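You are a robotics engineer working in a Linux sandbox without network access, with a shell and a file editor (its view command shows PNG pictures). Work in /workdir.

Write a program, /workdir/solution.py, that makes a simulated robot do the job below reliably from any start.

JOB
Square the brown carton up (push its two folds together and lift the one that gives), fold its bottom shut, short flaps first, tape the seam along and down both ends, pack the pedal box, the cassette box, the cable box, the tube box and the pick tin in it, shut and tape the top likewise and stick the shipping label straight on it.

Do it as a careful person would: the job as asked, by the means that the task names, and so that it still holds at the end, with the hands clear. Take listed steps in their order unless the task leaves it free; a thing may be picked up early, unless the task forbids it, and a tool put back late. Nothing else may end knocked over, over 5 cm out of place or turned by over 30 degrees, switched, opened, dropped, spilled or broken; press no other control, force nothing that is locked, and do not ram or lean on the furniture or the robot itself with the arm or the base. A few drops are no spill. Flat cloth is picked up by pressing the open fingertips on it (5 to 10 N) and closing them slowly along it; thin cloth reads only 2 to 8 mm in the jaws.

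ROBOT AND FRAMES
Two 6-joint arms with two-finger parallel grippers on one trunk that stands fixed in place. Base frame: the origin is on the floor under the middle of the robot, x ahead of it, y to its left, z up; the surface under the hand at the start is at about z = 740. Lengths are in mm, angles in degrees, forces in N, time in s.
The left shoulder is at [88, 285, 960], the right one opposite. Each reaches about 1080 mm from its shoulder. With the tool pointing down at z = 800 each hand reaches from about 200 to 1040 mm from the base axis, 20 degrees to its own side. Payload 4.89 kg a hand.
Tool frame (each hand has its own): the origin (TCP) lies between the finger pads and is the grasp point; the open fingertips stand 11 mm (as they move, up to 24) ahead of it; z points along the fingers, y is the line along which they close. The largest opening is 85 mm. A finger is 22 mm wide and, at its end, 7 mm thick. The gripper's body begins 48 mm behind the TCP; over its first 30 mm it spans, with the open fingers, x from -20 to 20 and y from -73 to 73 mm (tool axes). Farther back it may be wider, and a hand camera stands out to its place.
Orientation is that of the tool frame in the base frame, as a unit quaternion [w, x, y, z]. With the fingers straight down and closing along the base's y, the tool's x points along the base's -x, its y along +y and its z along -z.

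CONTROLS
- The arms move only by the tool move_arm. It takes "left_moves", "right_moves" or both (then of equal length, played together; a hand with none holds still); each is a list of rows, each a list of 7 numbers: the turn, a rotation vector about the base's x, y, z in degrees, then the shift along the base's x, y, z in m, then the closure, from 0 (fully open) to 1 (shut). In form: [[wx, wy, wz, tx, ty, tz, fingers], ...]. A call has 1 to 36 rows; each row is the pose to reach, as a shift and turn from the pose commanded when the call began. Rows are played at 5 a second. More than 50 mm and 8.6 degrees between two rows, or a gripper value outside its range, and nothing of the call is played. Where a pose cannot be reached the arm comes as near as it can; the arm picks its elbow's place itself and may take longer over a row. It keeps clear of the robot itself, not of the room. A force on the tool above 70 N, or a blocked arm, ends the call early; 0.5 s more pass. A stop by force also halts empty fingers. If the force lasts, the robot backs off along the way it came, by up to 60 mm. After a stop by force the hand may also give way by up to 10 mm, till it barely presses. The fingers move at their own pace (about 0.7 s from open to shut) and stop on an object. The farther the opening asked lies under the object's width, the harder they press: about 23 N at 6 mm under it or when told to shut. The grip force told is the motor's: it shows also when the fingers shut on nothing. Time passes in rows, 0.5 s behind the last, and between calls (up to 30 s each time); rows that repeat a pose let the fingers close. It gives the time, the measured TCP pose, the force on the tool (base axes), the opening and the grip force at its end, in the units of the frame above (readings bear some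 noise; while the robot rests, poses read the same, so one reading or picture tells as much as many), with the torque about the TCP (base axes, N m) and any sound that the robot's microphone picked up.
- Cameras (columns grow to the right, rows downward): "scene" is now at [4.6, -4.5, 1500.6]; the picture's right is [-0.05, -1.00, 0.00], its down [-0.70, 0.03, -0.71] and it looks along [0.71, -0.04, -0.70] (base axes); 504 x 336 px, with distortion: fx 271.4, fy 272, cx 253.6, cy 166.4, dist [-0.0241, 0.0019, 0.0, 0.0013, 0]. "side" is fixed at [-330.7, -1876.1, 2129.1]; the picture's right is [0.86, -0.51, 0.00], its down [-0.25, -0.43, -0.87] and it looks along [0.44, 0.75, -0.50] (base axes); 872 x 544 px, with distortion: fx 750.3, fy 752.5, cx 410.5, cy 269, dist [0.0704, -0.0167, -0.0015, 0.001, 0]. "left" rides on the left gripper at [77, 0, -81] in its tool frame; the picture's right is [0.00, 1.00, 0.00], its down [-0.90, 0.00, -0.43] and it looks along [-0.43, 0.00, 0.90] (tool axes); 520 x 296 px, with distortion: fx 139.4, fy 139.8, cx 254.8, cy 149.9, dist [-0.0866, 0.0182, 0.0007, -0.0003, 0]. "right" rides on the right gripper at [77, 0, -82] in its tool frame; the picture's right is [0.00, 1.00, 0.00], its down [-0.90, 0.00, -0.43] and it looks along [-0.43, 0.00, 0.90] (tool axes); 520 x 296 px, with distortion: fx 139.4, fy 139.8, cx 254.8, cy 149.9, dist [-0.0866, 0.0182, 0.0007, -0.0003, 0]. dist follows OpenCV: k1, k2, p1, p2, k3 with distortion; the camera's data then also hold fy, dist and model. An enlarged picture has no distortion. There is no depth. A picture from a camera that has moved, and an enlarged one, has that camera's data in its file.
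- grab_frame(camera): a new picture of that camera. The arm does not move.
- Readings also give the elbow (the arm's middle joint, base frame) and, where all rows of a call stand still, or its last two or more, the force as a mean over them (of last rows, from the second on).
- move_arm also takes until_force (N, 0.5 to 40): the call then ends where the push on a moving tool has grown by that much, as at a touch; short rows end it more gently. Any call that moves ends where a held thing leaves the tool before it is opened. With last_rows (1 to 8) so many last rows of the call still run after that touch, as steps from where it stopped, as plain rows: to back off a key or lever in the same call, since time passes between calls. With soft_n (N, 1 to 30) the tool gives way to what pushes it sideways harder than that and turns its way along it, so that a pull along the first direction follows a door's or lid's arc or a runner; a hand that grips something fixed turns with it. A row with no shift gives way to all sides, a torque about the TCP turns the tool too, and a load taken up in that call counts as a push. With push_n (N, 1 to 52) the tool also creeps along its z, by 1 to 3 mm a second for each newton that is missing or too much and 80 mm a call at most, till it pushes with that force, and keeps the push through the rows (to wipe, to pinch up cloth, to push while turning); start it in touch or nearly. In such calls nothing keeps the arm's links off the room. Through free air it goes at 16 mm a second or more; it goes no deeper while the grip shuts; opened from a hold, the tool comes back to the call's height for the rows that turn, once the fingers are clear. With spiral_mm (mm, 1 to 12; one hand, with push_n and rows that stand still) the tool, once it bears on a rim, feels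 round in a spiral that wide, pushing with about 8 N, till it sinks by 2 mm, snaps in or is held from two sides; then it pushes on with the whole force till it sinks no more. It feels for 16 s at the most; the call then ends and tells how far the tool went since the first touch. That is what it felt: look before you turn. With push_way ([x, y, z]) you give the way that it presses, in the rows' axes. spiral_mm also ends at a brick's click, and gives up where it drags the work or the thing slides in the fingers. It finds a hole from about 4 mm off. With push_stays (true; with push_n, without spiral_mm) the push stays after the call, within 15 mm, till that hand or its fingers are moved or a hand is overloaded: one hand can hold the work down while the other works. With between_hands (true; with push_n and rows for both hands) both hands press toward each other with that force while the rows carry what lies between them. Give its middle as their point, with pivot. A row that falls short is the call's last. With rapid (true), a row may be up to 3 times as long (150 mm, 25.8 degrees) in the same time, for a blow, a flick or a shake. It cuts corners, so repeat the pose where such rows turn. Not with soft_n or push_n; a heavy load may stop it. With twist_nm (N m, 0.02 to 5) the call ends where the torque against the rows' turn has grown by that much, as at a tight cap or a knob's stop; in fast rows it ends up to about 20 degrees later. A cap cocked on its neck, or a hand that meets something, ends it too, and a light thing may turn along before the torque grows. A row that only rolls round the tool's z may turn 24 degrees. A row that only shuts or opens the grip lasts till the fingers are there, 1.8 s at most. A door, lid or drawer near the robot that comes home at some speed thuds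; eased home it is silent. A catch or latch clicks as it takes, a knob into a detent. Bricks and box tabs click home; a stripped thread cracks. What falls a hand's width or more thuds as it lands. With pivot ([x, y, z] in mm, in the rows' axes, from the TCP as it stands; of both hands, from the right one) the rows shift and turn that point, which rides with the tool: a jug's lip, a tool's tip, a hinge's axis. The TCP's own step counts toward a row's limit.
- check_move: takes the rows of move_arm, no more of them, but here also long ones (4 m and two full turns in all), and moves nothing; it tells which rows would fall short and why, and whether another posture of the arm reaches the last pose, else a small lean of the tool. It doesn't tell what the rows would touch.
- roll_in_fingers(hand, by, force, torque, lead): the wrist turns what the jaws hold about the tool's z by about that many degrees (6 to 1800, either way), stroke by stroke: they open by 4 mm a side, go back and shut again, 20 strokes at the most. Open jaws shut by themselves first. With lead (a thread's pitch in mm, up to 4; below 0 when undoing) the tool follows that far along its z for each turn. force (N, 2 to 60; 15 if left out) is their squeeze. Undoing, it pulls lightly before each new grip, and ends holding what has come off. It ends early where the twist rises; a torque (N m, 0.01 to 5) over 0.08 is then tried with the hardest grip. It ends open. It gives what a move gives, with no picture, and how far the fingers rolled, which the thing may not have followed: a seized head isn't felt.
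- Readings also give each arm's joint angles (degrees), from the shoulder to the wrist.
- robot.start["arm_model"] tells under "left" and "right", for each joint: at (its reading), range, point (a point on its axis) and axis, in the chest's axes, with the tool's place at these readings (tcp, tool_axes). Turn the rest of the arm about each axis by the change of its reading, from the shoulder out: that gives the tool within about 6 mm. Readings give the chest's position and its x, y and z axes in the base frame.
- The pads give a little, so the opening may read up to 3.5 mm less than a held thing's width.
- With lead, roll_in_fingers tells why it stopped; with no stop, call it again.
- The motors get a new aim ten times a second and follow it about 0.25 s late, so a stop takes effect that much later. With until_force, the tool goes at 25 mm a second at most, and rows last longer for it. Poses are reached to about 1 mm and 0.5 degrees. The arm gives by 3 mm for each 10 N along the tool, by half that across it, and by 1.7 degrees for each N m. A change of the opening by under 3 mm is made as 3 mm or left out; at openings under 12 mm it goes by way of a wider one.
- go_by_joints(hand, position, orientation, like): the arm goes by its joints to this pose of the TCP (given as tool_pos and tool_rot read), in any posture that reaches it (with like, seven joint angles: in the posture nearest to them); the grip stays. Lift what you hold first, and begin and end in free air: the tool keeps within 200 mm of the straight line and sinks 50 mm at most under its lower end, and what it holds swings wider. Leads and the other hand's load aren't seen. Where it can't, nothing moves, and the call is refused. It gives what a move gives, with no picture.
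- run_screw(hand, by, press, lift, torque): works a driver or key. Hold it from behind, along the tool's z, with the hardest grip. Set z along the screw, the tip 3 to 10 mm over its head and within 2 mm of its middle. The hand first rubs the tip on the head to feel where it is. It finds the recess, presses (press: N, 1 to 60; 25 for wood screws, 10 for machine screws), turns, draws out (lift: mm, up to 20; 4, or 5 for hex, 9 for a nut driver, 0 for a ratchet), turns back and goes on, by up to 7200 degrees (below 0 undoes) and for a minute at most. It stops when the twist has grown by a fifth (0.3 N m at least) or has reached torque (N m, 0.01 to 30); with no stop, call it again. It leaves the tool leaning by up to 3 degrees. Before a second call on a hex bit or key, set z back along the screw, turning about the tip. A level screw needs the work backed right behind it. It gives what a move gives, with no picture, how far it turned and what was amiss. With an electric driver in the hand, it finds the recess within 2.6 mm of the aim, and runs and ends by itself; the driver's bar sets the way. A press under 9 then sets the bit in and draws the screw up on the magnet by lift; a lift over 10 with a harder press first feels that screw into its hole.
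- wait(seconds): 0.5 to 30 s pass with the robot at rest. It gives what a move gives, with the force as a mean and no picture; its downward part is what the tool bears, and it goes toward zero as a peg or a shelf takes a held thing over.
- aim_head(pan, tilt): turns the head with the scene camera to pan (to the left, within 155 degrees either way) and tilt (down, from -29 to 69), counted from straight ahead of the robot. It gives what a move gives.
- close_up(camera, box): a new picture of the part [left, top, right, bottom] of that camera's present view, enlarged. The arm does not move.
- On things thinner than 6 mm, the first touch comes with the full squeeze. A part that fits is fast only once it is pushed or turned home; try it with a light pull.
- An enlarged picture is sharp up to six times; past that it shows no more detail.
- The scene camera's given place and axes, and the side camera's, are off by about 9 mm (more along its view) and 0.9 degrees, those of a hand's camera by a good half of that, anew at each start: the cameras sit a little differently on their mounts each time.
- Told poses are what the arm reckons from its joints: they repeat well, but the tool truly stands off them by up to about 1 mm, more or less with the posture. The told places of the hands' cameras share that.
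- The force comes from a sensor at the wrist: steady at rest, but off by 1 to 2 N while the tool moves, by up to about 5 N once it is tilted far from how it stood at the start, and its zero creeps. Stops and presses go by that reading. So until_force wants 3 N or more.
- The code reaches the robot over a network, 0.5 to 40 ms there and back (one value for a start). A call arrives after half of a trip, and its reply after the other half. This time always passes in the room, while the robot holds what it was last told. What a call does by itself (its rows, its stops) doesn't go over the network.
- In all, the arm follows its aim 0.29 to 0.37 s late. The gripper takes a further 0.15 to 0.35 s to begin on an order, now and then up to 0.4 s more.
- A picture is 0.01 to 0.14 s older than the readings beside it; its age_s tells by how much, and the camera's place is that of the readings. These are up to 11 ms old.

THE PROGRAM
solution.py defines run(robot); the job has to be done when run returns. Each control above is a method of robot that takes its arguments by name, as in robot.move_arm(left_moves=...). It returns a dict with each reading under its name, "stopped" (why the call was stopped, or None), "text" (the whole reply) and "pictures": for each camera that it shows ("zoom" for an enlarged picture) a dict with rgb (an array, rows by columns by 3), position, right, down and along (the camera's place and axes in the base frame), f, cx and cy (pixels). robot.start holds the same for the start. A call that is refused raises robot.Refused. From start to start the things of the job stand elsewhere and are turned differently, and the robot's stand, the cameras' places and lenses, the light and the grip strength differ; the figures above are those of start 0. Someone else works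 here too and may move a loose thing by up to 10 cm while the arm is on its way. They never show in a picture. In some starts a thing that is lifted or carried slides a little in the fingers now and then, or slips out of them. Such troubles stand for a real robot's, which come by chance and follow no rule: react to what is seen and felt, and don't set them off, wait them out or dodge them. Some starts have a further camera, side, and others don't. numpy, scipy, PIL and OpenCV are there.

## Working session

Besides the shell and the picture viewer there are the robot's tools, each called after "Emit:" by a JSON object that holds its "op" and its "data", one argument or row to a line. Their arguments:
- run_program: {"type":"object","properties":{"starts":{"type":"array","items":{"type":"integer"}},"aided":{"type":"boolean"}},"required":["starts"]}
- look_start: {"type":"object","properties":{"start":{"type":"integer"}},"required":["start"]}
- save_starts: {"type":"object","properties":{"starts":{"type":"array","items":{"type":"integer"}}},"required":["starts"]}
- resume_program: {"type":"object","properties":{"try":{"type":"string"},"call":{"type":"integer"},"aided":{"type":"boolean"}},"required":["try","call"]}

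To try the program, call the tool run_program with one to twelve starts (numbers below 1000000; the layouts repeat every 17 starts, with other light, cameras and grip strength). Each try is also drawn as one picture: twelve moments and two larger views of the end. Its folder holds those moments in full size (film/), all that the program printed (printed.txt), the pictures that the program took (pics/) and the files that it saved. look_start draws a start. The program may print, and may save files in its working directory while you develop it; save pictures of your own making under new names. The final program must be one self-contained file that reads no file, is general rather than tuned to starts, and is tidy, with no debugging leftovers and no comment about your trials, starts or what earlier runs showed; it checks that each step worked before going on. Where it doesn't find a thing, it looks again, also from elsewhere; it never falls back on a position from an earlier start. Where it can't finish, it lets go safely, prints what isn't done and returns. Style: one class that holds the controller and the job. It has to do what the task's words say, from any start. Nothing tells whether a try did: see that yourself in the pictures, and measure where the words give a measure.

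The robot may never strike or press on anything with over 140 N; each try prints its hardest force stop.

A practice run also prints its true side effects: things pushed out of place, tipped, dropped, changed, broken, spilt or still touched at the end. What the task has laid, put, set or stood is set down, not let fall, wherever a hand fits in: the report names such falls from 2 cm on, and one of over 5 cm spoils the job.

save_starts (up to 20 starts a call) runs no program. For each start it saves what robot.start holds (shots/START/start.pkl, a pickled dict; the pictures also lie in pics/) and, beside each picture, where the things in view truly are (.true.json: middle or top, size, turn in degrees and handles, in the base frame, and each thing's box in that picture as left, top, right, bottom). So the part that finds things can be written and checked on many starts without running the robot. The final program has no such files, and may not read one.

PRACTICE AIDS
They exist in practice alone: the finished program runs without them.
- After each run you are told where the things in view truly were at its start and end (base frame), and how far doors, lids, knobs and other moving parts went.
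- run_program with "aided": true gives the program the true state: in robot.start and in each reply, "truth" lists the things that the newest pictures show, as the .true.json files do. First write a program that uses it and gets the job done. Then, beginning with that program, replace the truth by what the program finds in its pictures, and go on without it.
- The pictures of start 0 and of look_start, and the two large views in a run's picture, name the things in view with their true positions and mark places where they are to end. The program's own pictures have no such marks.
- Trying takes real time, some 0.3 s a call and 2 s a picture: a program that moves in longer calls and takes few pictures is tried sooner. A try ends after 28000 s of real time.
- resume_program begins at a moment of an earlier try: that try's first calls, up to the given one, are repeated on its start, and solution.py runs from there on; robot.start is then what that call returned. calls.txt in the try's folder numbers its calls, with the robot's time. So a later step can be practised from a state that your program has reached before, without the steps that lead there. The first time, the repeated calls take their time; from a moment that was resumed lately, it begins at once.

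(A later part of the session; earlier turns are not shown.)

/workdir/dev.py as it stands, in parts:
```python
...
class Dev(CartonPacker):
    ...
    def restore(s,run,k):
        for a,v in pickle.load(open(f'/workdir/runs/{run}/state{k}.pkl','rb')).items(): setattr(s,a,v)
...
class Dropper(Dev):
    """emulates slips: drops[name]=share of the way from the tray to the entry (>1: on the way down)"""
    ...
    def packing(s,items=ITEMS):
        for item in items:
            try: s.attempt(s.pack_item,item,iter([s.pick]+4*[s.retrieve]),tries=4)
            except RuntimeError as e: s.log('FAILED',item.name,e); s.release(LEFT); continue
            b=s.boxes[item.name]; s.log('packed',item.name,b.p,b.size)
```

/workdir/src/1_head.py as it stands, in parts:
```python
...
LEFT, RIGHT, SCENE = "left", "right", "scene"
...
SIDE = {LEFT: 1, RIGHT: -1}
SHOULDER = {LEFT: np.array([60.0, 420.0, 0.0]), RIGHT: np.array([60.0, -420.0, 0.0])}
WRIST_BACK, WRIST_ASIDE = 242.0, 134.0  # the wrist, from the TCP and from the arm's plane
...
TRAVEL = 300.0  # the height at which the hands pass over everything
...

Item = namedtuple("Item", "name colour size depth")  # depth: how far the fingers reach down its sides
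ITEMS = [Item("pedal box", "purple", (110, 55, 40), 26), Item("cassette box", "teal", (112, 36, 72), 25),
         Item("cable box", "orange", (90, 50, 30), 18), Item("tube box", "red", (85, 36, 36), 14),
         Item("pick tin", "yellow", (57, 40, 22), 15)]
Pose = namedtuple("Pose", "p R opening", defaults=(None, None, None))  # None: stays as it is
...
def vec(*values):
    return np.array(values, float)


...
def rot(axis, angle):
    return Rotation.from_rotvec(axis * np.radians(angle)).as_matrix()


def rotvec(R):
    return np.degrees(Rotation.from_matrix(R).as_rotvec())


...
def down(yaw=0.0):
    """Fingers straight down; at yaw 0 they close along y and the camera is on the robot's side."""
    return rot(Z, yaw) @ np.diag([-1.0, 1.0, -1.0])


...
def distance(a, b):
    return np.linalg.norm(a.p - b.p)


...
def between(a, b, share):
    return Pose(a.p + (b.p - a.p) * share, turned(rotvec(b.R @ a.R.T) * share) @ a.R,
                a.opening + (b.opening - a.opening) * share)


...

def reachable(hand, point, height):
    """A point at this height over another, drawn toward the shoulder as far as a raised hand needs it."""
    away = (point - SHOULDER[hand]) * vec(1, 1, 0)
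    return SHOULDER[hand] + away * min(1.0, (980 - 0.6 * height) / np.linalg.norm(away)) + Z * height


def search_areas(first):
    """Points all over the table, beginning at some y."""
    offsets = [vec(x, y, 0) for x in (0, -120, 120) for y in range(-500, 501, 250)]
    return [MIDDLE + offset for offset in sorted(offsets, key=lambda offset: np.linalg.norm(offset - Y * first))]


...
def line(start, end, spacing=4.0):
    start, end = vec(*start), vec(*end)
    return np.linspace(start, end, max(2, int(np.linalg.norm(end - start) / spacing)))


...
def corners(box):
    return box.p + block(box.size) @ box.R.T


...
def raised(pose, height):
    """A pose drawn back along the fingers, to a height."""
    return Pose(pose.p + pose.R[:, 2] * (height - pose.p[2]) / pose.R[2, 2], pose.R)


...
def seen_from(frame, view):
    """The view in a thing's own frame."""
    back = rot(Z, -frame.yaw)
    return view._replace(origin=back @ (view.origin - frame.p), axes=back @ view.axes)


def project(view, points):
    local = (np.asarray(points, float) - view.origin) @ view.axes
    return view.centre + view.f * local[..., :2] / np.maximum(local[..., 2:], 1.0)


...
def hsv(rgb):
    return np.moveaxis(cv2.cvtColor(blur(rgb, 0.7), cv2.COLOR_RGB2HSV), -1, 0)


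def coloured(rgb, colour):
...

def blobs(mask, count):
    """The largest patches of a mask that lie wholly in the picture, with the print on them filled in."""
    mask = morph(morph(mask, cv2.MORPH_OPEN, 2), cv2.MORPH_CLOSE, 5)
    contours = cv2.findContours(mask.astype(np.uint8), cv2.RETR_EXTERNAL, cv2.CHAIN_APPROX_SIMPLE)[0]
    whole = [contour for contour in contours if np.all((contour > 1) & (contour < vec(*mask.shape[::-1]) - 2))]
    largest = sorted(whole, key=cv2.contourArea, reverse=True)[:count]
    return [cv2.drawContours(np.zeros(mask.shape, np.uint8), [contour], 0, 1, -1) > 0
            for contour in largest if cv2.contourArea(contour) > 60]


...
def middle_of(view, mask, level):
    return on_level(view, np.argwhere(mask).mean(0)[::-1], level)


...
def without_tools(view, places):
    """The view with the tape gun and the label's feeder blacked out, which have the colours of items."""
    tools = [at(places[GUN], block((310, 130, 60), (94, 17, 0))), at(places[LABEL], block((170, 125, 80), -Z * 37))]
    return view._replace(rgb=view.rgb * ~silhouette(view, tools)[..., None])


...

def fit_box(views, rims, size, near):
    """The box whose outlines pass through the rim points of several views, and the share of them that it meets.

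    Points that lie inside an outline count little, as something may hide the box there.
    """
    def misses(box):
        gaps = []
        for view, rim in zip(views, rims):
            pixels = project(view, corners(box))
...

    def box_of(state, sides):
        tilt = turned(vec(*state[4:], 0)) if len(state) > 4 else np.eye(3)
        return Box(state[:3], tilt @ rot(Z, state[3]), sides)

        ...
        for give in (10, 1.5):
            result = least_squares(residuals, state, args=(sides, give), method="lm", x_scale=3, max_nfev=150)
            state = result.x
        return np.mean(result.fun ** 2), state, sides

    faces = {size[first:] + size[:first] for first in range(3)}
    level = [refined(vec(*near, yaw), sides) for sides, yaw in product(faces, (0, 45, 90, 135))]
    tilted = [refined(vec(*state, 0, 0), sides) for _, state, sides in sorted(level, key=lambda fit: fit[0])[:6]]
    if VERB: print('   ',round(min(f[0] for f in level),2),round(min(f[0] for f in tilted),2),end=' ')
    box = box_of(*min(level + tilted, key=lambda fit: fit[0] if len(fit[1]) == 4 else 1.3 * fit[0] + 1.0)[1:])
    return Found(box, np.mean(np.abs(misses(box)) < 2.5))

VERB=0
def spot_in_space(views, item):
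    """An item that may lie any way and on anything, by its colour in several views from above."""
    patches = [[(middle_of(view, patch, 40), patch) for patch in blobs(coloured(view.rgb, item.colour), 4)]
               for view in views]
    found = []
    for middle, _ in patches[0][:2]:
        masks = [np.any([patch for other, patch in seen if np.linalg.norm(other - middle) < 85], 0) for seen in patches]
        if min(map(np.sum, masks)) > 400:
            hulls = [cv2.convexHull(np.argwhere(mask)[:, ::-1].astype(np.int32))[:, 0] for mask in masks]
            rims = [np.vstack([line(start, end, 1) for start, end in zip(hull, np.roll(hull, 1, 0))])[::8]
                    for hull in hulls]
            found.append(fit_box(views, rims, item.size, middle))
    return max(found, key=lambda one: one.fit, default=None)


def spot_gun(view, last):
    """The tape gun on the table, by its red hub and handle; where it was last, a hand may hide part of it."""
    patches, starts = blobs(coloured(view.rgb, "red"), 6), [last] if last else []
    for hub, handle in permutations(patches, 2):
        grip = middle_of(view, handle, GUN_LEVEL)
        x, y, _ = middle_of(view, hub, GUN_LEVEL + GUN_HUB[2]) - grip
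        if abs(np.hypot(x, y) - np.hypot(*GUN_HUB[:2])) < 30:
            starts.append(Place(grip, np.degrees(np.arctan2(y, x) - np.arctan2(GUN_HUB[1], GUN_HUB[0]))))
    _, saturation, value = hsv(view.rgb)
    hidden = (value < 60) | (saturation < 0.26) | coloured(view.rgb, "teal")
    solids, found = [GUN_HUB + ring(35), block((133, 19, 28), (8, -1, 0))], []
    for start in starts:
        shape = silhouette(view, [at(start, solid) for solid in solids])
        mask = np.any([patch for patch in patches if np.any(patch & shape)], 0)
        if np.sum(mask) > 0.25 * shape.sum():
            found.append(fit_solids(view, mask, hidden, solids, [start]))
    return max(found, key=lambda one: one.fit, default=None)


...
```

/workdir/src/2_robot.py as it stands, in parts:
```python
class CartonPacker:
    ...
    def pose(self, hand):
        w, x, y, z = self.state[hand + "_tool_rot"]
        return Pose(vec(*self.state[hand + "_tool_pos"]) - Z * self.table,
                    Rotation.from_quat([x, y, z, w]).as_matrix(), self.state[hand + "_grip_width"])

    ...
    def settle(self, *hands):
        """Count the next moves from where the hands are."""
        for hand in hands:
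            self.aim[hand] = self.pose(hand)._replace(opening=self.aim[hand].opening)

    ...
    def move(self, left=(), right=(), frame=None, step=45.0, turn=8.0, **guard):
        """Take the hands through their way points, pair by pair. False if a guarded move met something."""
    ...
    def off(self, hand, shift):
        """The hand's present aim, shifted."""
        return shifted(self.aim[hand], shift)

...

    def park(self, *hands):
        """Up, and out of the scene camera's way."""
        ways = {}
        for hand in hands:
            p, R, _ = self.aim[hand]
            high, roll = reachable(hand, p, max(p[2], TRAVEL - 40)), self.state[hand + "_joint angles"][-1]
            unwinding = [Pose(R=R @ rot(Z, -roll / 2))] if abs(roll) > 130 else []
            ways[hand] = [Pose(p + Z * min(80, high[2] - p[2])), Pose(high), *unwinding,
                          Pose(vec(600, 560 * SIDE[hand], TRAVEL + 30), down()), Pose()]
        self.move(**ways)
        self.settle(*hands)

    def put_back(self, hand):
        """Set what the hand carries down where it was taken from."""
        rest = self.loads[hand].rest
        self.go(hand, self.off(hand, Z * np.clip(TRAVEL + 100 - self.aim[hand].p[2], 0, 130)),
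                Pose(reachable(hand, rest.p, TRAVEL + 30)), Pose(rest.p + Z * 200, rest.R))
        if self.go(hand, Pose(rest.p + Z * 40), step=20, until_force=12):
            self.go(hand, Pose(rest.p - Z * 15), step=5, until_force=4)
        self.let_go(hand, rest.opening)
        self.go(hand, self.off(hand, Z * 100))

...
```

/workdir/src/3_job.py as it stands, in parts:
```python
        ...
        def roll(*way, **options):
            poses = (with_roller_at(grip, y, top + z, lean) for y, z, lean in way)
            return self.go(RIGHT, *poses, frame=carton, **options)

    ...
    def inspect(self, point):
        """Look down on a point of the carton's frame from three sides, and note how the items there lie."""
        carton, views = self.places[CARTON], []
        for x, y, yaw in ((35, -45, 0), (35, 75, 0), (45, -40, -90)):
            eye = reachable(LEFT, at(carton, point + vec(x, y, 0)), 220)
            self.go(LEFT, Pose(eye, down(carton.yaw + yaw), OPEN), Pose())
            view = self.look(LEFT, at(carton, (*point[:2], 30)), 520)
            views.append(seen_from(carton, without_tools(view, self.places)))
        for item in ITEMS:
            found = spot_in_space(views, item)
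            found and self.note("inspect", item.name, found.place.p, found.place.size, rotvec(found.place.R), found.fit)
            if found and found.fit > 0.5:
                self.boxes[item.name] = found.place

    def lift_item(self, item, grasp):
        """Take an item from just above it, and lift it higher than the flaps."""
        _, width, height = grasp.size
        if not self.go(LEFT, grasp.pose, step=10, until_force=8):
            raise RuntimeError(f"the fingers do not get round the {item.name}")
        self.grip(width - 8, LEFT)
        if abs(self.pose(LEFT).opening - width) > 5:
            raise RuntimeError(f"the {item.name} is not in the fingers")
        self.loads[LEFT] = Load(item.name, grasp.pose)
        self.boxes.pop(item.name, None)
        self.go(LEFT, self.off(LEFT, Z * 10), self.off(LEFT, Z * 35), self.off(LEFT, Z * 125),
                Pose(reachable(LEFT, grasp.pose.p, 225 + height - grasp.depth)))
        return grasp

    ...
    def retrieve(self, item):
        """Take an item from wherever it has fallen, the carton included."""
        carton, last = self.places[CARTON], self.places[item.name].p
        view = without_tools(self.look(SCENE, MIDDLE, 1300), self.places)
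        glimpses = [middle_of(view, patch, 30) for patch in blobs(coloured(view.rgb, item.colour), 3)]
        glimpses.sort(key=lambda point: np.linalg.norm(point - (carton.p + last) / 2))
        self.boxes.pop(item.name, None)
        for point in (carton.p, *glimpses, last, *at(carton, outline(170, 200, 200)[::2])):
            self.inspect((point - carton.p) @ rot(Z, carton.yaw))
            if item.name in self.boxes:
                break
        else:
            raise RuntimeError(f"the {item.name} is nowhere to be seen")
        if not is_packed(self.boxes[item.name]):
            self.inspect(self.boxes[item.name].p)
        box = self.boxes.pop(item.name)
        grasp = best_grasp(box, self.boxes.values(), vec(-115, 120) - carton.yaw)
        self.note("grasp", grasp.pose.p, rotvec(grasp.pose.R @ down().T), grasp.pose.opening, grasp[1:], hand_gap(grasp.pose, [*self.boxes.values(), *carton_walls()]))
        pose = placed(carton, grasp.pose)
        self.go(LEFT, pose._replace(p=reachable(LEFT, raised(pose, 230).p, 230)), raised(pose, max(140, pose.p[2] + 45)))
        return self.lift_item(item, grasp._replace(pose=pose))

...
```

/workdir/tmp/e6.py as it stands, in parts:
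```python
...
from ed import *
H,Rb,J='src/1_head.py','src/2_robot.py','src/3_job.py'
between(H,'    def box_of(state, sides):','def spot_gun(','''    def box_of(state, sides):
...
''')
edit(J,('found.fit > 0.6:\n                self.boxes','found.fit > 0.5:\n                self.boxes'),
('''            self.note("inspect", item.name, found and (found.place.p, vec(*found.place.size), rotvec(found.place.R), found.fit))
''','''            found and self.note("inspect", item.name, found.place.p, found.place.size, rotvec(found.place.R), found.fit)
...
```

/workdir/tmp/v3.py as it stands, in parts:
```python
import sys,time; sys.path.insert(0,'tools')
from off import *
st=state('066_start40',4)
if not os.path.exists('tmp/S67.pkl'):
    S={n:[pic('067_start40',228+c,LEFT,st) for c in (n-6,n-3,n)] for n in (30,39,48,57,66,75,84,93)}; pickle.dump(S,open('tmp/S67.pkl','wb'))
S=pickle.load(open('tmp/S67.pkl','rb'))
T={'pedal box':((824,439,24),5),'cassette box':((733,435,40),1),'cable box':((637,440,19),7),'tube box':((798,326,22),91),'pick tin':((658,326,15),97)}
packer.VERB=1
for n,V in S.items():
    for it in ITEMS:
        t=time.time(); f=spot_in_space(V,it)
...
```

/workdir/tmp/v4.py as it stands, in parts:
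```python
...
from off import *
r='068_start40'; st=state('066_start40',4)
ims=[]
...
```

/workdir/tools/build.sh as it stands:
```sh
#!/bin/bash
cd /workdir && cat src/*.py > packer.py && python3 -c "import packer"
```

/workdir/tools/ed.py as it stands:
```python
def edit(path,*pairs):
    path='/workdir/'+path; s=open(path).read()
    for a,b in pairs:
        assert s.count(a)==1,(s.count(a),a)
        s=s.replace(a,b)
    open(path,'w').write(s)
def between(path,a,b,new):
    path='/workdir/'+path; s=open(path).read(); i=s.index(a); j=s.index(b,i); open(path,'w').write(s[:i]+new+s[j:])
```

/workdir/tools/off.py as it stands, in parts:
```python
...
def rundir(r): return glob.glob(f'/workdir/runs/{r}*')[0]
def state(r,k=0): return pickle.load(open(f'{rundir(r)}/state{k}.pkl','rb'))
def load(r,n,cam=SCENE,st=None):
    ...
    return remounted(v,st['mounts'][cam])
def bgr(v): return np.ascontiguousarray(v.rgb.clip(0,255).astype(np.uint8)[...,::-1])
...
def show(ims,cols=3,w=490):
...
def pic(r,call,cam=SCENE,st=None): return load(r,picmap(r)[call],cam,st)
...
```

View /workdir/tmp/m.png

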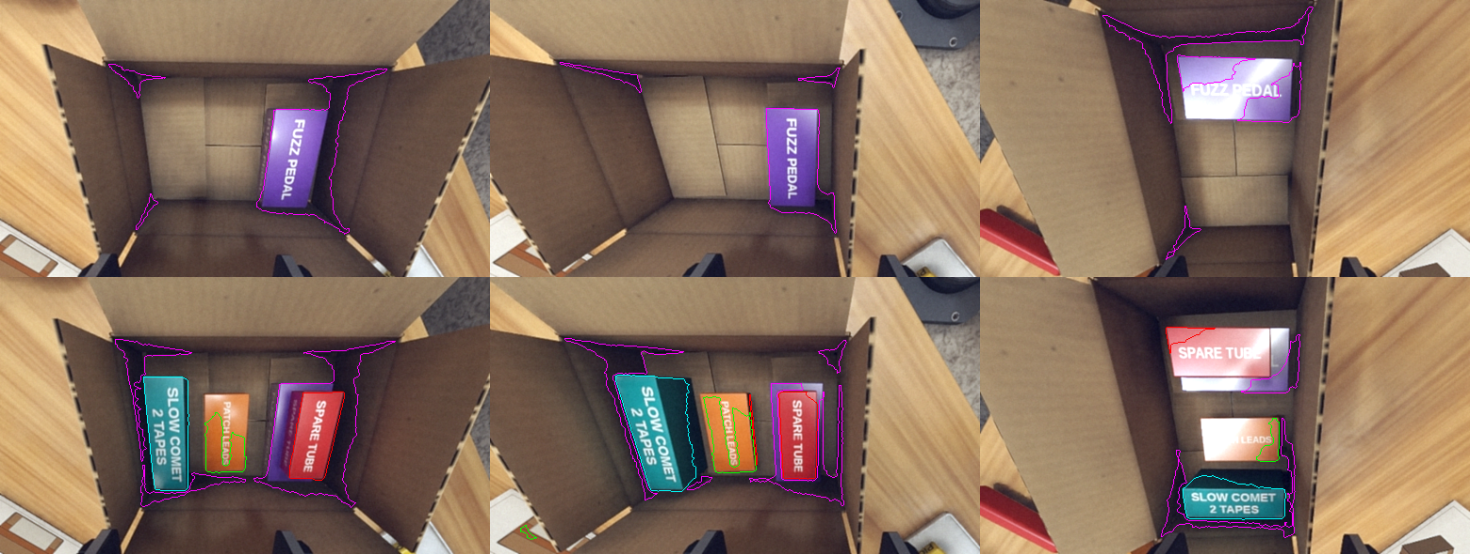

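```bash
cd /workdir && cat > tmp/e7.py <<'E'
import sys; sys.path.insert(0,'tools')
from ed import *
H,Rb,J='src/1_head.py','src/2_robot.py','src/3_job.py'
edit(H,('''
Item = namedtuple(''','''# The same for faces that are lit or glare: a range of hue and the least chroma.
LIT_COLOURS = {"purple": (240, 310, 30), "teal": (150, 205, 30), "red": (335, 369, 40), "orange": (9, 26.5, 70),
               "yellow": (44, 66, 50)}

Item = namedtuple('''),
('''def blobs(''','''def lit(rgb, colour):
    hue, saturation, value = hsv(rgb)
    low, high, least = LIT_COLOURS[colour]
    hue = hue + 33 - np.median(np.append(hue[coloured(rgb, "wood")], 33))
    return ((hue - low) % 360 < high - low) & (saturation * value > least) & (value > 75)


def blobs('''),
('for patch in blobs(coloured(view.rgb, item.colour), 4)]\n               for view','for patch in blobs(lit(view.rgb, item.colour), 4)]\n               for view'))
between(H,'def fit_box(','    def box_of(state, sides):','''def beyond_outline(view, points, pixels):
    """How far some pixels lie outside the convex outline of some points, at the points' distance."""
    hull = project(view, points)
    hull = hull[cv2.convexHull(hull.astype(np.float32), returnPoints=False)[:, 0]]
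    normals = (np.roll(hull, -1, 0) - hull) @ [[0, -1], [1, 0]]
    normals /= np.linalg.norm(normals, axis=1, keepdims=True)
    scale = np.linalg.norm(points.mean(0) - view.origin) / view.f
    return scale * np.max(pixels @ normals.T - np.sum(hull * normals, 1), 1)


def fit_box(views, rims, size, near):
    """The box whose outline or top passes through the rim points of each view, and the share that it meets.

    Points that lie inside count little, as glare or another thing may hide the box there.
    """
    def misses(box):
        whole = corners(box)
        top, gaps = whole[np.argsort(whole[:, 2])[4:]], []
        for view, rim in zip(views, rims):
            outer, inner = beyond_outline(view, whole, rim), beyond_outline(view, top, rim)
            gaps.append(np.maximum(outer, -np.abs(inner)))
        return np.concatenate(gaps)

''')
E
python tmp/e7.py; bash tools/build.sh; cat > tools/insp.py <<'E'
import sys,time; sys.path.insert(0,'tools')
from off import *
def sets(r,st,base=0):
    f=f'tmp/I_{r}.pkl'
    if not os.path.exists(f):
        out=[]
        for n,c,truth in pickle.load(open(rundir(r)+'/inspections.pkl','rb')):
            out.append((n,[seen_from(c,without_tools(pic(r,base+k,LEFT,st),st['places'])) for k in (n-6,n-3,n)],truth))
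        pickle.dump([(n,[v._replace(rgb=v.rgb.astype(np.float16)) for v in V],t) for n,V,t in out],open(f,'wb'))
    return [(n,[v._replace(rgb=v.rgb.astype(np.float32)) for v in V],t) for n,V,t in pickle.load(open(f,'rb'))]
def report(n,V,truth):
    for it in ITEMS:
        t=time.time(); f=spot_in_space(V,it); tr=truth.get(it.name)
        if f and tr: b=f.place; print(n,it.name,tr[0],tr[2:],'err',b.p-tr[0],b.size,rotvec(b.R),round(f.fit,2),round(time.time()-t,1))
        elif tr and np.all(abs(tr[0])<114): print(n,it.name,'MISSED')
def masks(V):
    ims=[]
    for v in V:
        im=bgr(v)
        for it in ITEMS:
            for m in blobs(lit(v.rgb,it.colour),4):
                cs=cv2.findContours(m.astype(np.uint8),cv2.RETR_LIST,cv2.CHAIN_APPROX_NONE)[0]; cv2.drawContours(im,cs,-1,dict(purple=(255,0,255),teal=(255,255,0),orange=(0,255,0),red=(0,0,255),yellow=(0,255,255))[it.colour],1)
        ims.append(im)
    return ims
E
cat > tmp/v5.py <<'E'
import sys; sys.path.insert(0,'tools')
from insp import *
packer.VERB=1
S=sets('068_start40',state('066_start40',4),228)
for s in S:
    if s[0] in (25,51,77,103,127,136): report(*s)
show(masks(S[0][1]+S[3][1]),3,490)
E
python tmp/v5.py; python tmp/v3.py
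```

```text
    1.04 0.63 25 pedal box [11.7 58.5 27.2] (-1, 0) err [ 2.3 -0.1  2.7] (110, 55, 40) [  0.    0.  178.8] 0.91 1.2
    1.13 0.75 51 pedal box [11.6 61.2 27.2] (0, 0) err [1.4 0.5 2.7] (110, 55, 40) [ 0.   0.  -0.4] 0.87 1.0
    0.56 0.37 51 cassette box [  8.  -81.6  43.2] (0, 0) err [1.9 0.7 1.7] (112, 36, 72) [ 0.   0.  -0.1] 1.0 1.3
    0.95 0.62 77 pedal box [12.  62.5 27.2] (0, 0) err [1.7 0.4 2.1] (110, 55, 40) [  0.    0.  179.8] 0.92 0.9
    0.5 0.34 77 cassette box [  7.8 -80.3  43.2] (0, 0) err [1.9 0.6 1.2] (112, 36, 72) [ 0.   0.  -0.2] 1.0 1.0
    0.96 0.82 77 cable box [ 13.1 -18.2  21.2] (1, 5) err [1.2 1.  1.5] (90, 50, 30) [ 0.   0.  -0.2] 0.9 1.3
    0.87 0.82 103 pedal box [ 9.2 63.6 27.2] (0, 0) err [1.7 0.2 1.3] (110, 55, 40) [ 0.   0.  -0.8] 0.87 0.8
    0.48 0.32 103 cassette box [  4.9 -79.2  43.2] (0, 0) err [1.7 0.9 1.6] (112, 36, 72) [ 0.   0.  -0.2] 1.0 1.6
    1.1 0.86 103 cable box [ 10.2 -17.1  21.2] (1, 5) err [1.  1.3 2.7] (90, 50, 30) [  0.    0.  179.8] 0.87 1.1
    0.81 0.67 103 tube box [ 3.7 66.6 65.2] (0, 0) err [1.1 0.1 2.3] (85, 36, 36) [  -0.    -0.  -179.8] 0.88 1.4
    1.15 1.13 127 pedal box [ 9.3 63.8 27.2] (0, 0) err [1.4 0.2 0.6] (110, 55, 40) [ 0.   0.  -0.7] 0.79 1.1
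    0.6 0.46 127 cassette box [  4.8 -79.   43.2] (0, 0) err [1.8 1.  1.9] (112, 36, 72) [ 0.   0.  -0.3] 0.89 1.5
    0.86 0.75 127 cable box [ 10.2 -17.   21.2] (1, 5) err [0.5 1.3 3.4] (90, 50, 30) [0.  0.  0.7] 0.85 0.9
    0.85 0.68 127 tube box [ 3.7 66.8 65.2] (0, 0) err [ 1.4 -0.1  2. ] (85, 36, 36) [ 0.   0.  -1.2] 0.94 0.8
    2.14 1.84 136 pedal box [ 9.3 63.8 27.2] (0, 0) err [ 1.6  0.  -0.2] (110, 55, 40) [  0.    0.  179.3] 0.68 1.4
136 cassette box MISSED
    1.16 0.97 136 cable box [ 10.2 -17.   21.2] (1, 5) err [1.4 0.4 2.2] (90, 50, 30) [  -0.    -0.  -178.9] 0.81 1.2
    0.85 0.85 136 tube box [ 3.7 66.8 65.2] (0, 0) err [1.4 0.3 2.6] (85, 36, 36) [ 0.   0.  -0.5] 0.92 0.7
    0.55 0.44 30 pedal box [1.2 1.5 0.8] (110, 55, 40) [  0.   0. -85.] 0.91 0.8
    1.22 0.86 30 cassette box [0.6 0.8 1.1] (112, 36, 72) [ 0.   0.  90.7] 0.8 1.2
    0.73 0.24 39 tube box [ 1.6  3.1 -0.7] (85, 36, 36) [0.  0.  0.6] 0.95 1.1
    0.95 0.61 48 pedal box [0.  1.8 2. ] (110, 55, 40) [ 0.   0.  95.1] 0.86 1.2
    0.79 0.71 48 cassette box [0.7 1.4 2. ] (112, 36, 72) [ 0.   0.  90.6] 0.88 1.1
    0.9 0.59 57 cable box [ 1.4  1.6 -0.8] (90, 50, 30) [ 0.   0.  96.5] 0.84 1.1
    1.49 0.94 57 pick tin [-0.   3.1  1.6] (57, 40, 22) [0.  0.  5.8] 0.71 1.3
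    0.72 0.53 66 pedal box [1.  1.5 0.2] (110, 55, 40) [ 0.   0.  95.5] 0.97 1.5
    0.82 0.42 75 tube box [-0.2  0.6  2.6] (85, 36, 36) [0.  0.  1.2] 0.89 0.8
    0.69 0.61 84 pick tin [0.8 0.6 1.7] (57, 40, 22) [0.  0.  6.5] 0.9 0.9
    0.66 0.22 93 tube box [1.5 0.7 3. ] (36, 85, 36) [ 0.   0.  90.4] 0.98 1.1
```

View /workdir/tmp/m.png

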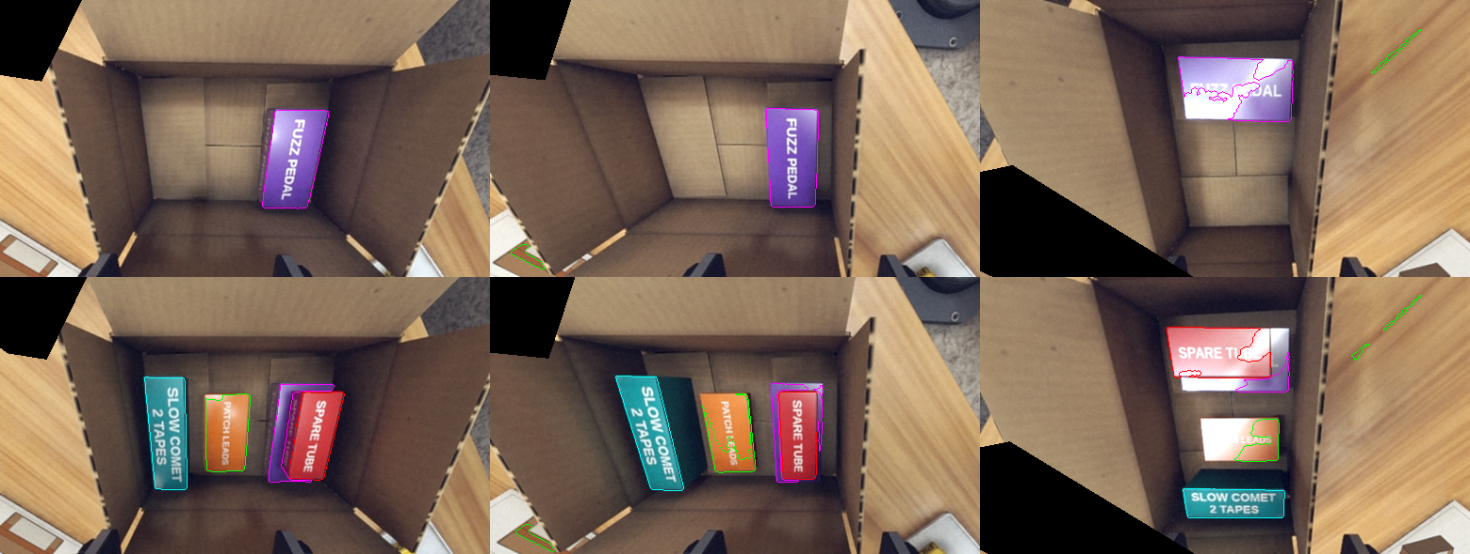

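```bash
cd /workdir && cat > tmp/e8.py <<'E'
import sys; sys.path.insert(0,'tools')
from ed import *
H,Rb,J='src/1_head.py','src/2_robot.py','src/3_job.py'
between(H,'def reachable(','def search_areas(','''def reachable(hand, point, height, R=np.eye(3)):
    """A point at this height over another, drawn toward the shoulder as far as a hand turned so needs it."""
    away = (point - R[:, 2] * WRIST_BACK - SHOULDER[hand]) * vec(1, 1, 0)
    return vec(*point[:2], height) - away * max(0.0, 1 - (980 - 0.6 * height) / np.linalg.norm(away))


''')
edit(H,("    if VERB: print('   ',round(min(f[0] for f in level),2),round(min(f[0] for f in tilted),2),end=' ')\n",""),("\nVERB=0\n","\n\n"),
("            gaps.append(np.maximum(outer, -np.abs(inner)))","            gaps.append(np.maximum(outer, -np.abs(inner)))"),
("beyond_outline(view, whole, rim), beyond_outline(view, top, rim)","(beyond_outline(view, part, rim) - 0.5 for part in (whole, top))"))
between(H,'def spot_in_space(','def spot_gun(','''def rim_of(mask):
    """Evenly spaced pixels round the convex hull of a mask."""
    hull = cv2.convexHull(np.argwhere(mask)[:, ::-1].astype(np.int32))[:, 0]
    return np.vstack([line(start, end, 1) for start, end in zip(hull, np.roll(hull, 1, 0))])[::8]


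def spot_in_space(views, item):
    """An item that may lie any way and on anything, by its colour in two or more views from above."""
    patches = [[(middle_of(view, patch, 40), patch) for patch in blobs(lit(view.rgb, item.colour), 4)]
               for view in views]
    found, tried = [], []
    for middle, _ in (patch for seen in patches for patch in seen[:2]):
        masks = [np.any([patch for other, patch in seen if np.linalg.norm(other - middle) < 80], 0) for seen in patches]
        rims = [(view, rim_of(mask)) for view, mask in zip(views, masks) if np.sum(mask) > 400]
        if len(rims) >= 2 and all(np.linalg.norm(other - middle) > 50 for other in tried):
            tried.append(middle)
            found.append(fit_box(rims, item.size, middle))
    return max(found, key=lambda one: one.fit, default=None)


''')
edit(H,('def fit_box(views, rims, size, near):','def fit_box(rims, size, near):'),('for view, rim in zip(views, rims):','for view, rim in rims:'))
between(Rb,'    def park(','    def put_back(','''    def park(self, *hands):
        """Up, as far as the arms reach, and out of the scene camera's way."""
        with suppress(RuntimeError):
            self.move(**{hand: [self.off(hand, Z * np.clip(TRAVEL - 40 - self.aim[hand].p[2], 0, 80))]
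                         for hand in hands})
        ways = {}
        for hand in hands:
            (p, R, _), roll = self.aim[hand], self.state[hand + "_joint angles"][-1]
            unwinding = [Pose(R=R @ rot(Z, -roll / 2))] if abs(roll) > 130 else []
            ways[hand] = [Pose(reachable(hand, p, max(p[2], TRAVEL - 40), R)), *unwinding,
                          Pose(vec(600, 560 * SIDE[hand], TRAVEL + 30), down()), Pose()]
        self.move(**ways)
        self.settle(*hands)

''')
edit(J,('reachable(LEFT, raised(pose, 230).p, 230))','reachable(LEFT, raised(pose, 230).p, 230, pose.R))'),
('Pose(reachable(LEFT, grasp.pose.p, 225 + height - grasp.depth)))','Pose(reachable(LEFT, grasp.pose.p, 225 + height - grasp.depth, grasp.pose.R)))'),
('found.fit > 0.5:\n                self.boxes','found.fit > 0.6:\n                self.boxes'))
E
python tmp/e8.py; bash tools/build.sh; python tmp/v5.py | awk 'NR%2'; cat > solution.py <<'E'
import sys; sys.path.insert(0,'/workdir')
from dev import *
def run(robot):
    d=Dropper(robot); d.restore('066_start40',4); d.settle(LEFT,RIGHT)
    d.drops={'pedal box':1.0,'cassette box':0.45,'cable box':1.2,'tube box':0.75,'pick tin':1.2}
    d.packing()
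E
```

```text
25 pedal box [11.7 58.5 27.2] (-1, 0) err [ 2.3 -0.1  1.6] (110, 55, 40) [ 0.  0. -1.] 0.89 1.2
51 cassette box [  8.  -81.6  43.2] (0, 0) err [2.1 0.6 0.8] (112, 36, 72) [ 0.   0.  -0.1] 1.0 1.1
77 cassette box [  7.8 -80.3  43.2] (0, 0) err [2.1 0.4 0.3] (112, 36, 72) [  0.    0.  179.8] 1.0 1.4
103 pedal box [ 9.2 63.6 27.2] (0, 0) err [ 1.9  0.5 -0.1] (110, 55, 40) [  0.    0.  179.2] 0.85 1.1
103 cable box [ 10.2 -17.1  21.2] (1, 5) err [1.  1.3 1.4] (90, 50, 30) [0. 0. 0.] 0.83 1.0
127 pedal box [ 9.3 63.8 27.2] (0, 0) err [ 1.6  0.3 -0.6] (110, 55, 40) [ 0.   0.  -0.6] 0.79 1.0
127 cable box [ 10.2 -17.   21.2] (1, 5) err [0.8 1.2 1.9] (90, 50, 30) [0.  0.  0.6] 0.89 0.8
136 pedal box [ 9.3 63.8 27.2] (0, 0) err [ 2.  -0.1 -2.5] (110, 55, 40) [ 0.   0.  -0.6] 0.66 2.8
136 cable box [ 10.2 -17.   21.2] (1, 5) err [1.4 0.7 1.1] (90, 50, 30) [0.  0.  0.2] 0.78 1.6
```

Emit:
{"op": "resume_program", "data": {
  "try": "066_start40",
  "call": 228,
  "aided": true
}}

```text
start 40: the program ran to its end; ended at 1170 s after 532 calls; force stops 0; side effects: wj pedal was dropped, not set down; wj leads was dropped, not set down; wj picks was dropped, not set down; pedal box was let fall 18 cm into its place; cable box was let fall 19 cm into its place; pick tin was let fall 18 cm into its place; picture: runs/069_start40/film.png
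truly, at the start (base frame, mm): brown carton middle [644.0, 69.0, 742.0], turned -71.0 degrees; pedal box middle [823.0, 439.0, 764.0], turned -84.0 degrees; brown carton inside top [602.0, 55.0, 818.0], turned -71.0 degrees; cassette box middle [733.0, 435.0, 780.0], turned -89.0 degrees; cable box middle [637.0, 440.0, 759.0], turned -83.0 degrees; tube box middle [798.0, 326.0, 762.0], turned 1.0 degrees; pick tin middle [658.0, 326.0, 755.0], turned 7.0 degrees; shipping label middle [697.0, -521.0, 815.0], turned -63.0 degrees; white order tray middle [730.0, 395.0, 746.0], turned -87.0 degrees; brown carton back bottom flap middle [608.0, -102.0, 751.0], turned to 0.0 degrees (shut 90.0, open 0.0); brown carton back wall middle [692.0, -73.0, 751.0], turned to 178.0 degrees (shut 90.0, open 0.0); brown carton front bottom flap middle [560.0, 40.0, 742.0], turned to 0.0 degrees (shut 90.0, open 0.0); red tape gun middle [682.0, -308.0, 769.0], turned 7.0 degrees; brown carton left bottom flap middle [552.0, 75.0, 748.0], turned to 0.0 degrees (shut 90.0, open 0.0); brown carton back top flap middle [776.0, -45.0, 751.0], turned to 0.0 degrees (shut 90.0, open 0.0); brown carton left top flap middle [713.0, 129.0, 748.0], turned to 0.0 degrees (shut 90.0, open 0.0)
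truly, at the end (base frame, mm): brown carton middle [738.0, 53.0, 793.0], turned -41.0 degrees; pedal box middle [674.0, -15.0, 764.0], turned -131.0 degrees; brown carton inside top [687.0, -4.0, 748.0], turned -41.0 degrees; cassette box middle [681.0, 9.0, 802.0], turned -130.0 degrees; cable box middle [634.0, 54.0, 763.0], turned 48.0 degrees; tube box middle [651.0, 401.0, 762.0], turned 6.0 degrees; pick tin middle [734.0, -44.0, 777.0], turned 174.0 degrees; shipping label middle [697.0, -521.0, 815.0], turned -63.0 degrees; label feeder middle [699.0, -520.0, 777.0], turned -63.0 degrees; white order tray middle [730.0, 395.0, 746.0], turned -87.0 degrees; red tape gun middle [681.0, -308.0, 769.0], turned 7.0 degrees
truly, parts that move: brown carton back bottom flap turns from 90 (shut) to 0 (open) degrees: 0 at the start, 0 to 90 on the way, 89.8 at the end; brown carton back wall turns from 90 (shut) to 0 (open) degrees: 178 at the start, 92.4 to 178 on the way, 92.4 at the end; brown carton front bottom flap turns from 90 (shut) to 0 (open) degrees: 0 at the start, 0 to 90.1 on the way, 89.8 at the end; brown carton left bottom flap turns from 90 (shut) to 0 (open) degrees: 0 at the start, 0 to 89.8 on the way, 89.7 at the end; brown carton back top flap turns from 90 (shut) to 0 (open) degrees: 0 at the start, -33.4 to 0 on the way, -33.3 at the end; brown carton left top flap turns from 90 (shut) to 0 (open) degrees: 0 at the start, -0.1 to 102.6 on the way, 56.4 at the end; brown carton front top flap turns from 90 (shut) to 0 (open) degrees: 0.2 at the start, -1.1 to 0.7 on the way, -1.1 at the end; brown carton left wall turns from 90 (shut) to 0 (open) degrees: 87.6 at the start, 87.6 to 87.6 on the way, 87.6 at the end
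[9] t=392 heard: thud
Trying again: emulated drop of pedal box.
Trying again: the pedal box does not go down into the carton.
Trying again: the pedal box does not go down into the carton.
[104] t=546 FAILED pedal box the pedal box does not go down into the carton
[120] t=582 heard: thud
Trying again: emulated drop of cassette box.
[176] t=663 packed cassette box [  7.  -15.2  62.3] (72 112 36)
[185] t=680 heard: thud
Trying again: emulated drop of cable box.
Trying again: the fingers do not get round the cable box.
Trying again: the fingers do not get round the cable box.
[236] t=757 FAILED cable box the fingers do not get round the cable box
[248] t=778 heard: thud
Trying again: emulated drop of tube box.
Trying again: the tube box does not go down into the carton.
[291] SHORT ['left hand out of reach, approached as far as the arm can: row 3 (row 3: joint 3 at its end (1 is at the shoulder); short by 44.0 mm and 0.0 degrees)']
[297] t=846 heard: thud
Trying again: the tube box does not go down into the carton.
[398] t=970 FAILED tube box the fingers do not get round the tube box
[410] t=988 heard: thud
Trying again: emulated drop of pick tin.
Trying again: the pick tin does not lie well in the carton.
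Trying again: the pick tin does not go down into the carton.
[532] t=1170 packed pick tin [  0.5 -56.8  37.5] (40 22 57)
```

```bash
cd /workdir && grep -v "glance" runs/069_start40/notes.txt | awk -F'[][]' '{print}' | grep -v "true .*\[ *[23][0-9][0-9]\.\|inspect .*\[ *[23][0-9][0-9]\." | cut -c1-150 | head -70
```

```text
[20] t=410 seize 10.3
[39] t=432 inspect pedal box [-16.3  -5.6  26.7] (110 55 40) [ 0.   0.  -0.7] 1.00
[39] t=432    true pedal box [-18.6  -6.5  26.2] (110.0 55.0 40.0) -1 176
[39] t=432 grasp [-27.2  -5.5  39.7] [ 0.1 15.  -0.7] 73.0 ([110.  55.  40.] 22 15) 11.7
[47] t=448 pedal box [12. 57. 26.] 0.00 [ -0.1   0.1 109. ] 54.7
[67] t=479 inspect pedal box [-16.3  -5.   25.3] (110 55 40) [  -0.   -0. -180.] 0.98
[67] t=479    true pedal box [-18.5  -5.   24.2] (110.0 55.0 40.0) 0 180
[67] t=479 grasp [-27.3  -5.1  38.3] [-0. 15.  0.] 73.0 ([110.  55.  40.] 22 15) 11.0
[75] t=496 pedal box [12. 57. 26.] 0.00 [ -0.2  -0.3 108.6] 54.7
[95] t=528 inspect pedal box [-16.6  -3.7  24.3] (110 55 40) [  -0.    -0.  -179.9] 1.00
[95] t=528    true pedal box [-18.6  -4.5  24.2] (110.0 55.0 40.0) 0 180
[95] t=528 grasp [-27.6  -3.7  37.3] [-0.  15.   0.1] 73.0 ([110.  55.  40.] 22 15) 10.1
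[103] t=545 pedal box [12. 57. 26.] 0.00 [ -0.2  -0.2 108.8] 54.7
[135] t=598 inspect pedal box [-16.7  -3.6  24. ] (110 55 40) [ 0.   0.  -0.5] 0.99
[135] t=598    true pedal box [-18.6  -4.3  24.2] (110.0 55.0 40.0) 0 180
[144] t=607    true pedal box [-18.6  -4.3  24.2] (110.0 55.0 40.0) 0 180
[153] t=617    true pedal box [-18.6  -4.3  24.2] (110.0 55.0 40.0) 0 180
[153] t=617 grasp [274.7 234.9  40.8] [19.8 11.5 56. ] 85.0 ([112.  72.  36.] 22 0) 9.2
[162] t=645 cassette box [  6. -15.  62.] 0.00 [-0.  -0.7 -0.8] 70.4
[174] t=656 inspect pedal box [-17.   -6.   23.2] (110 55 40) [ 0.   0.  -4.8] 0.56
[174] t=656 inspect cassette box [  7.  -15.2  62.3] (72 112 36) [ 0.   0.  89.6] 0.92
[174] t=656    true pedal box [-18.6  -4.3  24.2] (110.0 55.0 40.0) 0 180
[174] t=656    true cassette box [  4.6 -15.8  62.2] (112.0 36.0 72.0) 0 90
[200] t=696 inspect pedal box [-15.7  -4.6  24.2] (110 55 40) [  0.    0.  178.2] 0.64
[200] t=696 inspect cassette box [  6.7 -15.1  62.4] (72 112 36) [ 0.   0.  89.4] 0.95
[200] t=696 inspect cable box [ 7.8 80.3 22.6] (90 50 30) [ 0.   0.  -0.4] 0.73
[200] t=696    true pedal box [-18.6  -4.1  24.2] (110.0 55.0 40.0) 0 180
[200] t=696    true cassette box [  4.6 -15.7  62.2] (112.0 36.0 72.0) 0 90
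[200] t=696    true cable box [ 5.8 79.2 23.2] (90.0 50.0 30.0) 0 1
[200] t=696 grasp [ 7.8 80.3 42.7] [ 0.   0.  -0.4] 60.0 ([90. 50. 30.] 14 0) -0.34
[217] t=722 inspect pedal box [-15.7  -3.7  22.7] (110 55 40) [ 0.  0. -2.] 0.64
[217] t=722 inspect cassette box [  7.2 -15.1  61.9] (72 112 36) [ -0.   -0.  -90.9] 0.95
[217] t=722 inspect cable box [ 7.7 69.6 64.8] (30 90 50) [ 0.   0.  90.4] 0.63
[217] t=722    true pedal box [-18.3  -3.2  24.2] (110.0 55.0 40.0) -1 180
[217] t=722    true cassette box [  4.9 -16.1  62.2] (112.0 36.0 72.0) -1 90
[217] t=722    true cable box [ 6.6 79.5 23.2] (90.0 50.0 30.0) -1 0
[217] t=722 grasp [ 7.7 63.7 95.5] [24.   0.1  0.4] 48.0 ([90. 30. 50.] 14 0) 8.6
[234] t=749 inspect pedal box [-15.5  -4.2  23.7] (110 55 40) [ 0.   0.  -1.6] 0.62
[234] t=749 inspect cassette box [  6.9 -15.1  62.3] (72 112 36) [ 0.   0.  89.2] 0.97
[234] t=749 inspect cable box [ 8.8 80.1 21.9] (90 50 30) [ 0.   0.  -0.6] 0.68
[234] t=749    true pedal box [-18.5  -3.4  24.2] (110.0 55.0 40.0) -1 180
[234] t=749    true cassette box [  5.5 -15.6  62.2] (112.0 36.0 72.0) -1 90
[234] t=749    true cable box [ 6.3 79.3 23.2] (90.0 50.0 30.0) -1 0
[234] t=749 grasp [ 8.8 80.1 42. ] [ 0.   0.  -0.6] 60.0 ([90. 50. 30.] 14 0) -0.25
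[263] t=793 inspect pedal box [-15.9  -4.   22.6] (110 55 40) [ 0.   0.  -2.3] 0.63
[263] t=793 inspect cassette box [  7.  -15.   62.2] (72 112 36) [ -0.   -0.  -90.7] 0.93
[263] t=793 inspect cable box [ 9.1 80.  18.1] (90 50 30) [  0.    0.  179.4] 0.64
[263] t=793    true pedal box [-18.3  -3.2  24.2] (110.0 55.0 40.0) -1 180
[263] t=793    true cassette box [  5.7 -15.5  62.2] (112.0 36.0 72.0) -1 90
[263] t=793    true cable box [ 6.5 79.5 23.2] (90.0 50.0 30.0) -1 0
[263] t=793    true tube box [170.  147.6  18.2] (85.0 36.0 36.0) 31 180
[272] t=804 inspect tube box [171.5 148.   17.3] (36 85 36) [  0.    0.  120.3] 0.99
[272] t=804    true pedal box [-18.3  -3.2  24.2] (110.0 55.0 40.0) -1 180
[272] t=804    true cassette box [  5.7 -15.5  62.2] (112.0 36.0 72.0) -1 90
[272] t=804    true cable box [ 6.5 79.5 23.2] (90.0 50.0 30.0) -1 0
[272] t=804    true tube box [170.  147.6  18.2] (85.0 36.0 36.0) 31 180
[281] t=813 inspect tube box [171.6 148.   17.2] (85 36 36) [ 0.   0.  30.2] 1.00
[281] t=813    true pedal box [-18.3  -3.2  24.2] (110.0 55.0 40.0) -1 180
[281] t=813    true cassette box [  5.7 -15.5  62.2] (112.0 36.0 72.0) -1 90
[281] t=813    true cable box [ 6.5 79.5 23.2] (90.0 50.0 30.0) -1 0
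[281] t=813    true tube box [170.  147.6  18.2] (85.0 36.0 36.0) 31 180
[281] t=813 grasp [171.6 148.   33.6] [  -0.    -0.  -149.8] 54.0 ([85. 36. 36.] 22 0) 14.2
[289] t=834 tube box [ 6. 75. 52.] 17.0 [  0.5 -17.6  58.5] 35.1
[305] t=850 inspect pedal box [-16.2  -4.5  22. ] (110 55 40) [  0.    0.  177.3] 0.65
[305] t=850 inspect cassette box [  6.9 -15.1  62.3] (72 112 36) [ -0.   -0.  -90.8] 0.90
[305] t=850 inspect cable box [ 9.1 80.1 20.1] (90 50 30) [ 0.   0.  -0.5] 0.69
[305] t=850    true pedal box [-18.5  -3.7  24.2] (110.0 55.0 40.0) -1 180
[305] t=850    true cassette box [  5.5 -16.   62.2] (112.0 36.0 72.0) -1 90
[305] t=850    true cable box [ 6.3 78.9 23.2] (90.0 50.0 30.0) -1 0
[314] t=861    true pedal box [-18.5  -3.7  24.2] (110.0 55.0 40.0) -1 180
```

View /workdir/runs/069_start40/film.png

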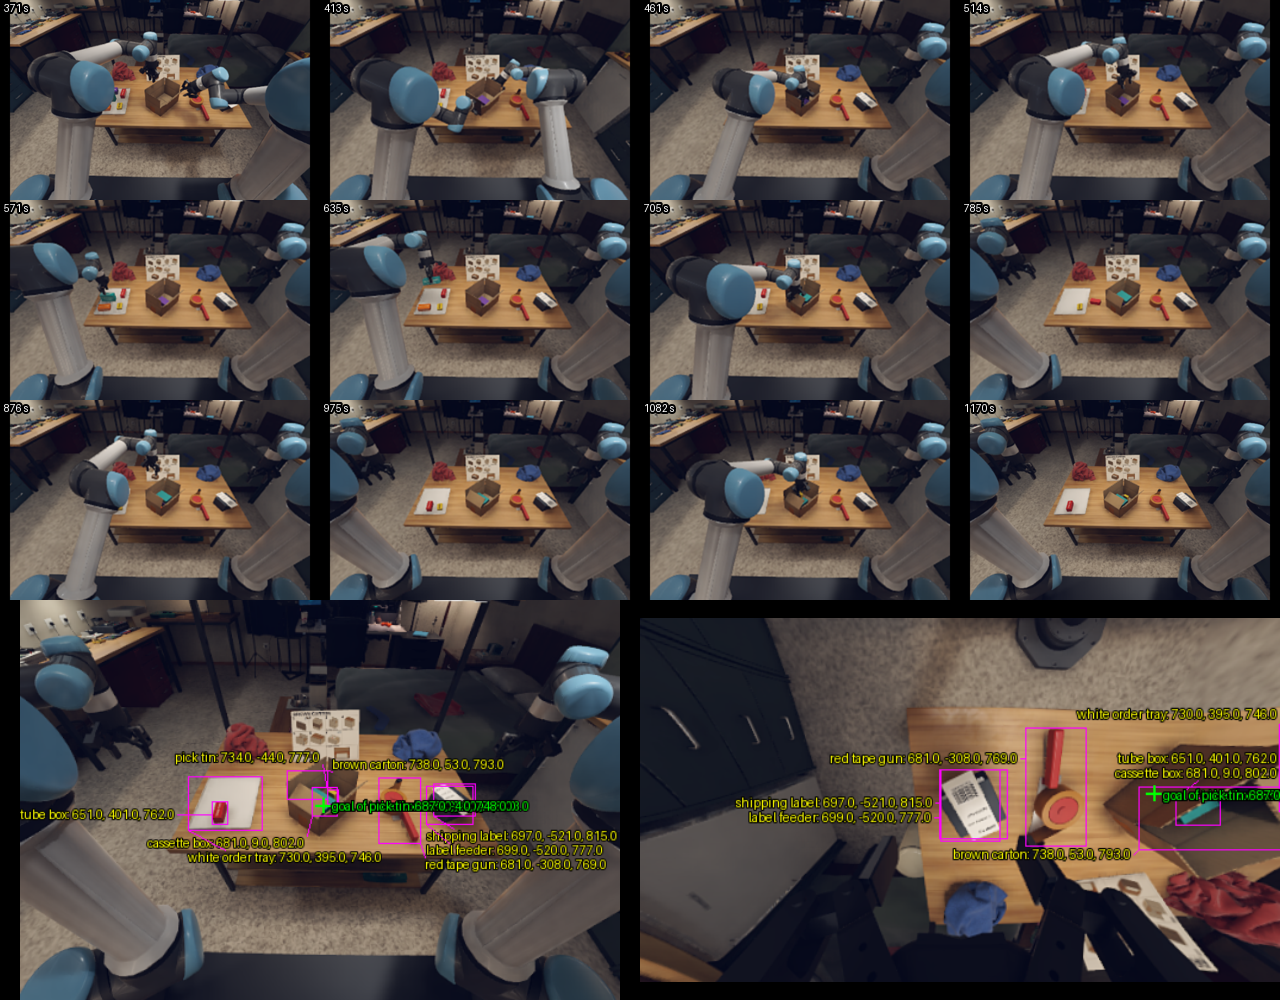

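```bash
cd /workdir && awk -F'[][]' '$2>=405' runs/069_start40/notes.txt | grep "tin\|grasp" | grep -v glance | cut -c1-150; sed -n '/^5[12][0-9] /p' runs/069_start40/calls.txt | tail -3
```

```text
[425] t=1005 inspect pick tin [  6.9 -82.1  20.2] (57 40 22) [0.  0.  2.7] 0.98
[425] t=1005    true pick tin [  5.7 -84.3  19.2] (60.0 42.0 22.0) 4 0
[425] t=1005 grasp [  6.  -62.7  34. ] [-11.4 -12.  -86.7] 67.0 ([40. 57. 22.] 14 15) 1.10
[434] t=1026 pick tin [ 6. 36. 91.] 0.00 [-0.1  0.9 19.8] 60.3
[446] t=1035 inspect pick tin [  7.4  17.2 109.3] (40 22 57) [  0.    0.  -10.6] 0.88
[446] t=1035    true pick tin [  5.7  17.5 110.2] (60.0 42.0 22.0) -6 90
[463] t=1057 inspect pick tin [  7.5  17.4 109.1] (40 22 57) [  0.    0.  169.6] 0.83
[463] t=1057    true pick tin [  5.5  17.7 110.2] (60.0 42.0 22.0) -6 90
[472] t=1069 inspect pick tin [  7.6  16.9 108.7] (40 22 57) [  0.    0.  -10.5] 0.97
[472] t=1069    true pick tin [  5.5  17.7 110.2] (60.0 42.0 22.0) -6 90
[472] t=1069 grasp [  7.6  16.9 137.9] [  0.    0.  -10.5] 40.0 ([40. 22. 57.] 22 0) 23.8
[480] t=1088 pick tin [ 6.  81.  34.5] 0.00 [-0.3 -1.1 92.1] 22.0
[500] t=1119 inspect pick tin [  7.6  10.  108.8] (40 22 57) [  0.    0.  -11.3] 0.88
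[500] t=1119    true pick tin [  5.8   9.9 110.2] (60.0 42.0 22.0) -5 90
[509] t=1131 inspect pick tin [  7.4   9.8 108.6] (40 22 57) [  0.    0.  168.3] 0.95
[509] t=1131    true pick tin [  5.8   9.9 110.2] (60.0 42.0 22.0) -5 90
[509] t=1131 grasp [  1.7  11.  137. ] [ -1.5 -14.9 -11.7] 40.0 ([40. 22. 57.] 22 0) 19.9
[518] t=1153 pick tin [ 12.  -60.   34.5] -8.0 [0.2 2.2 4.2] 22.0
[530] t=1163 inspect pick tin [  0.5 -56.8  37.5] (40 22 57) [0.  0.  1.8] 0.91
[530] t=1163    true pick tin [ -1.  -57.   37.2] (60.0 42.0 22.0) -55 90
527 845.9 s close_up
528 847.3 s move_arm
529 847.3 s grab_frame
```

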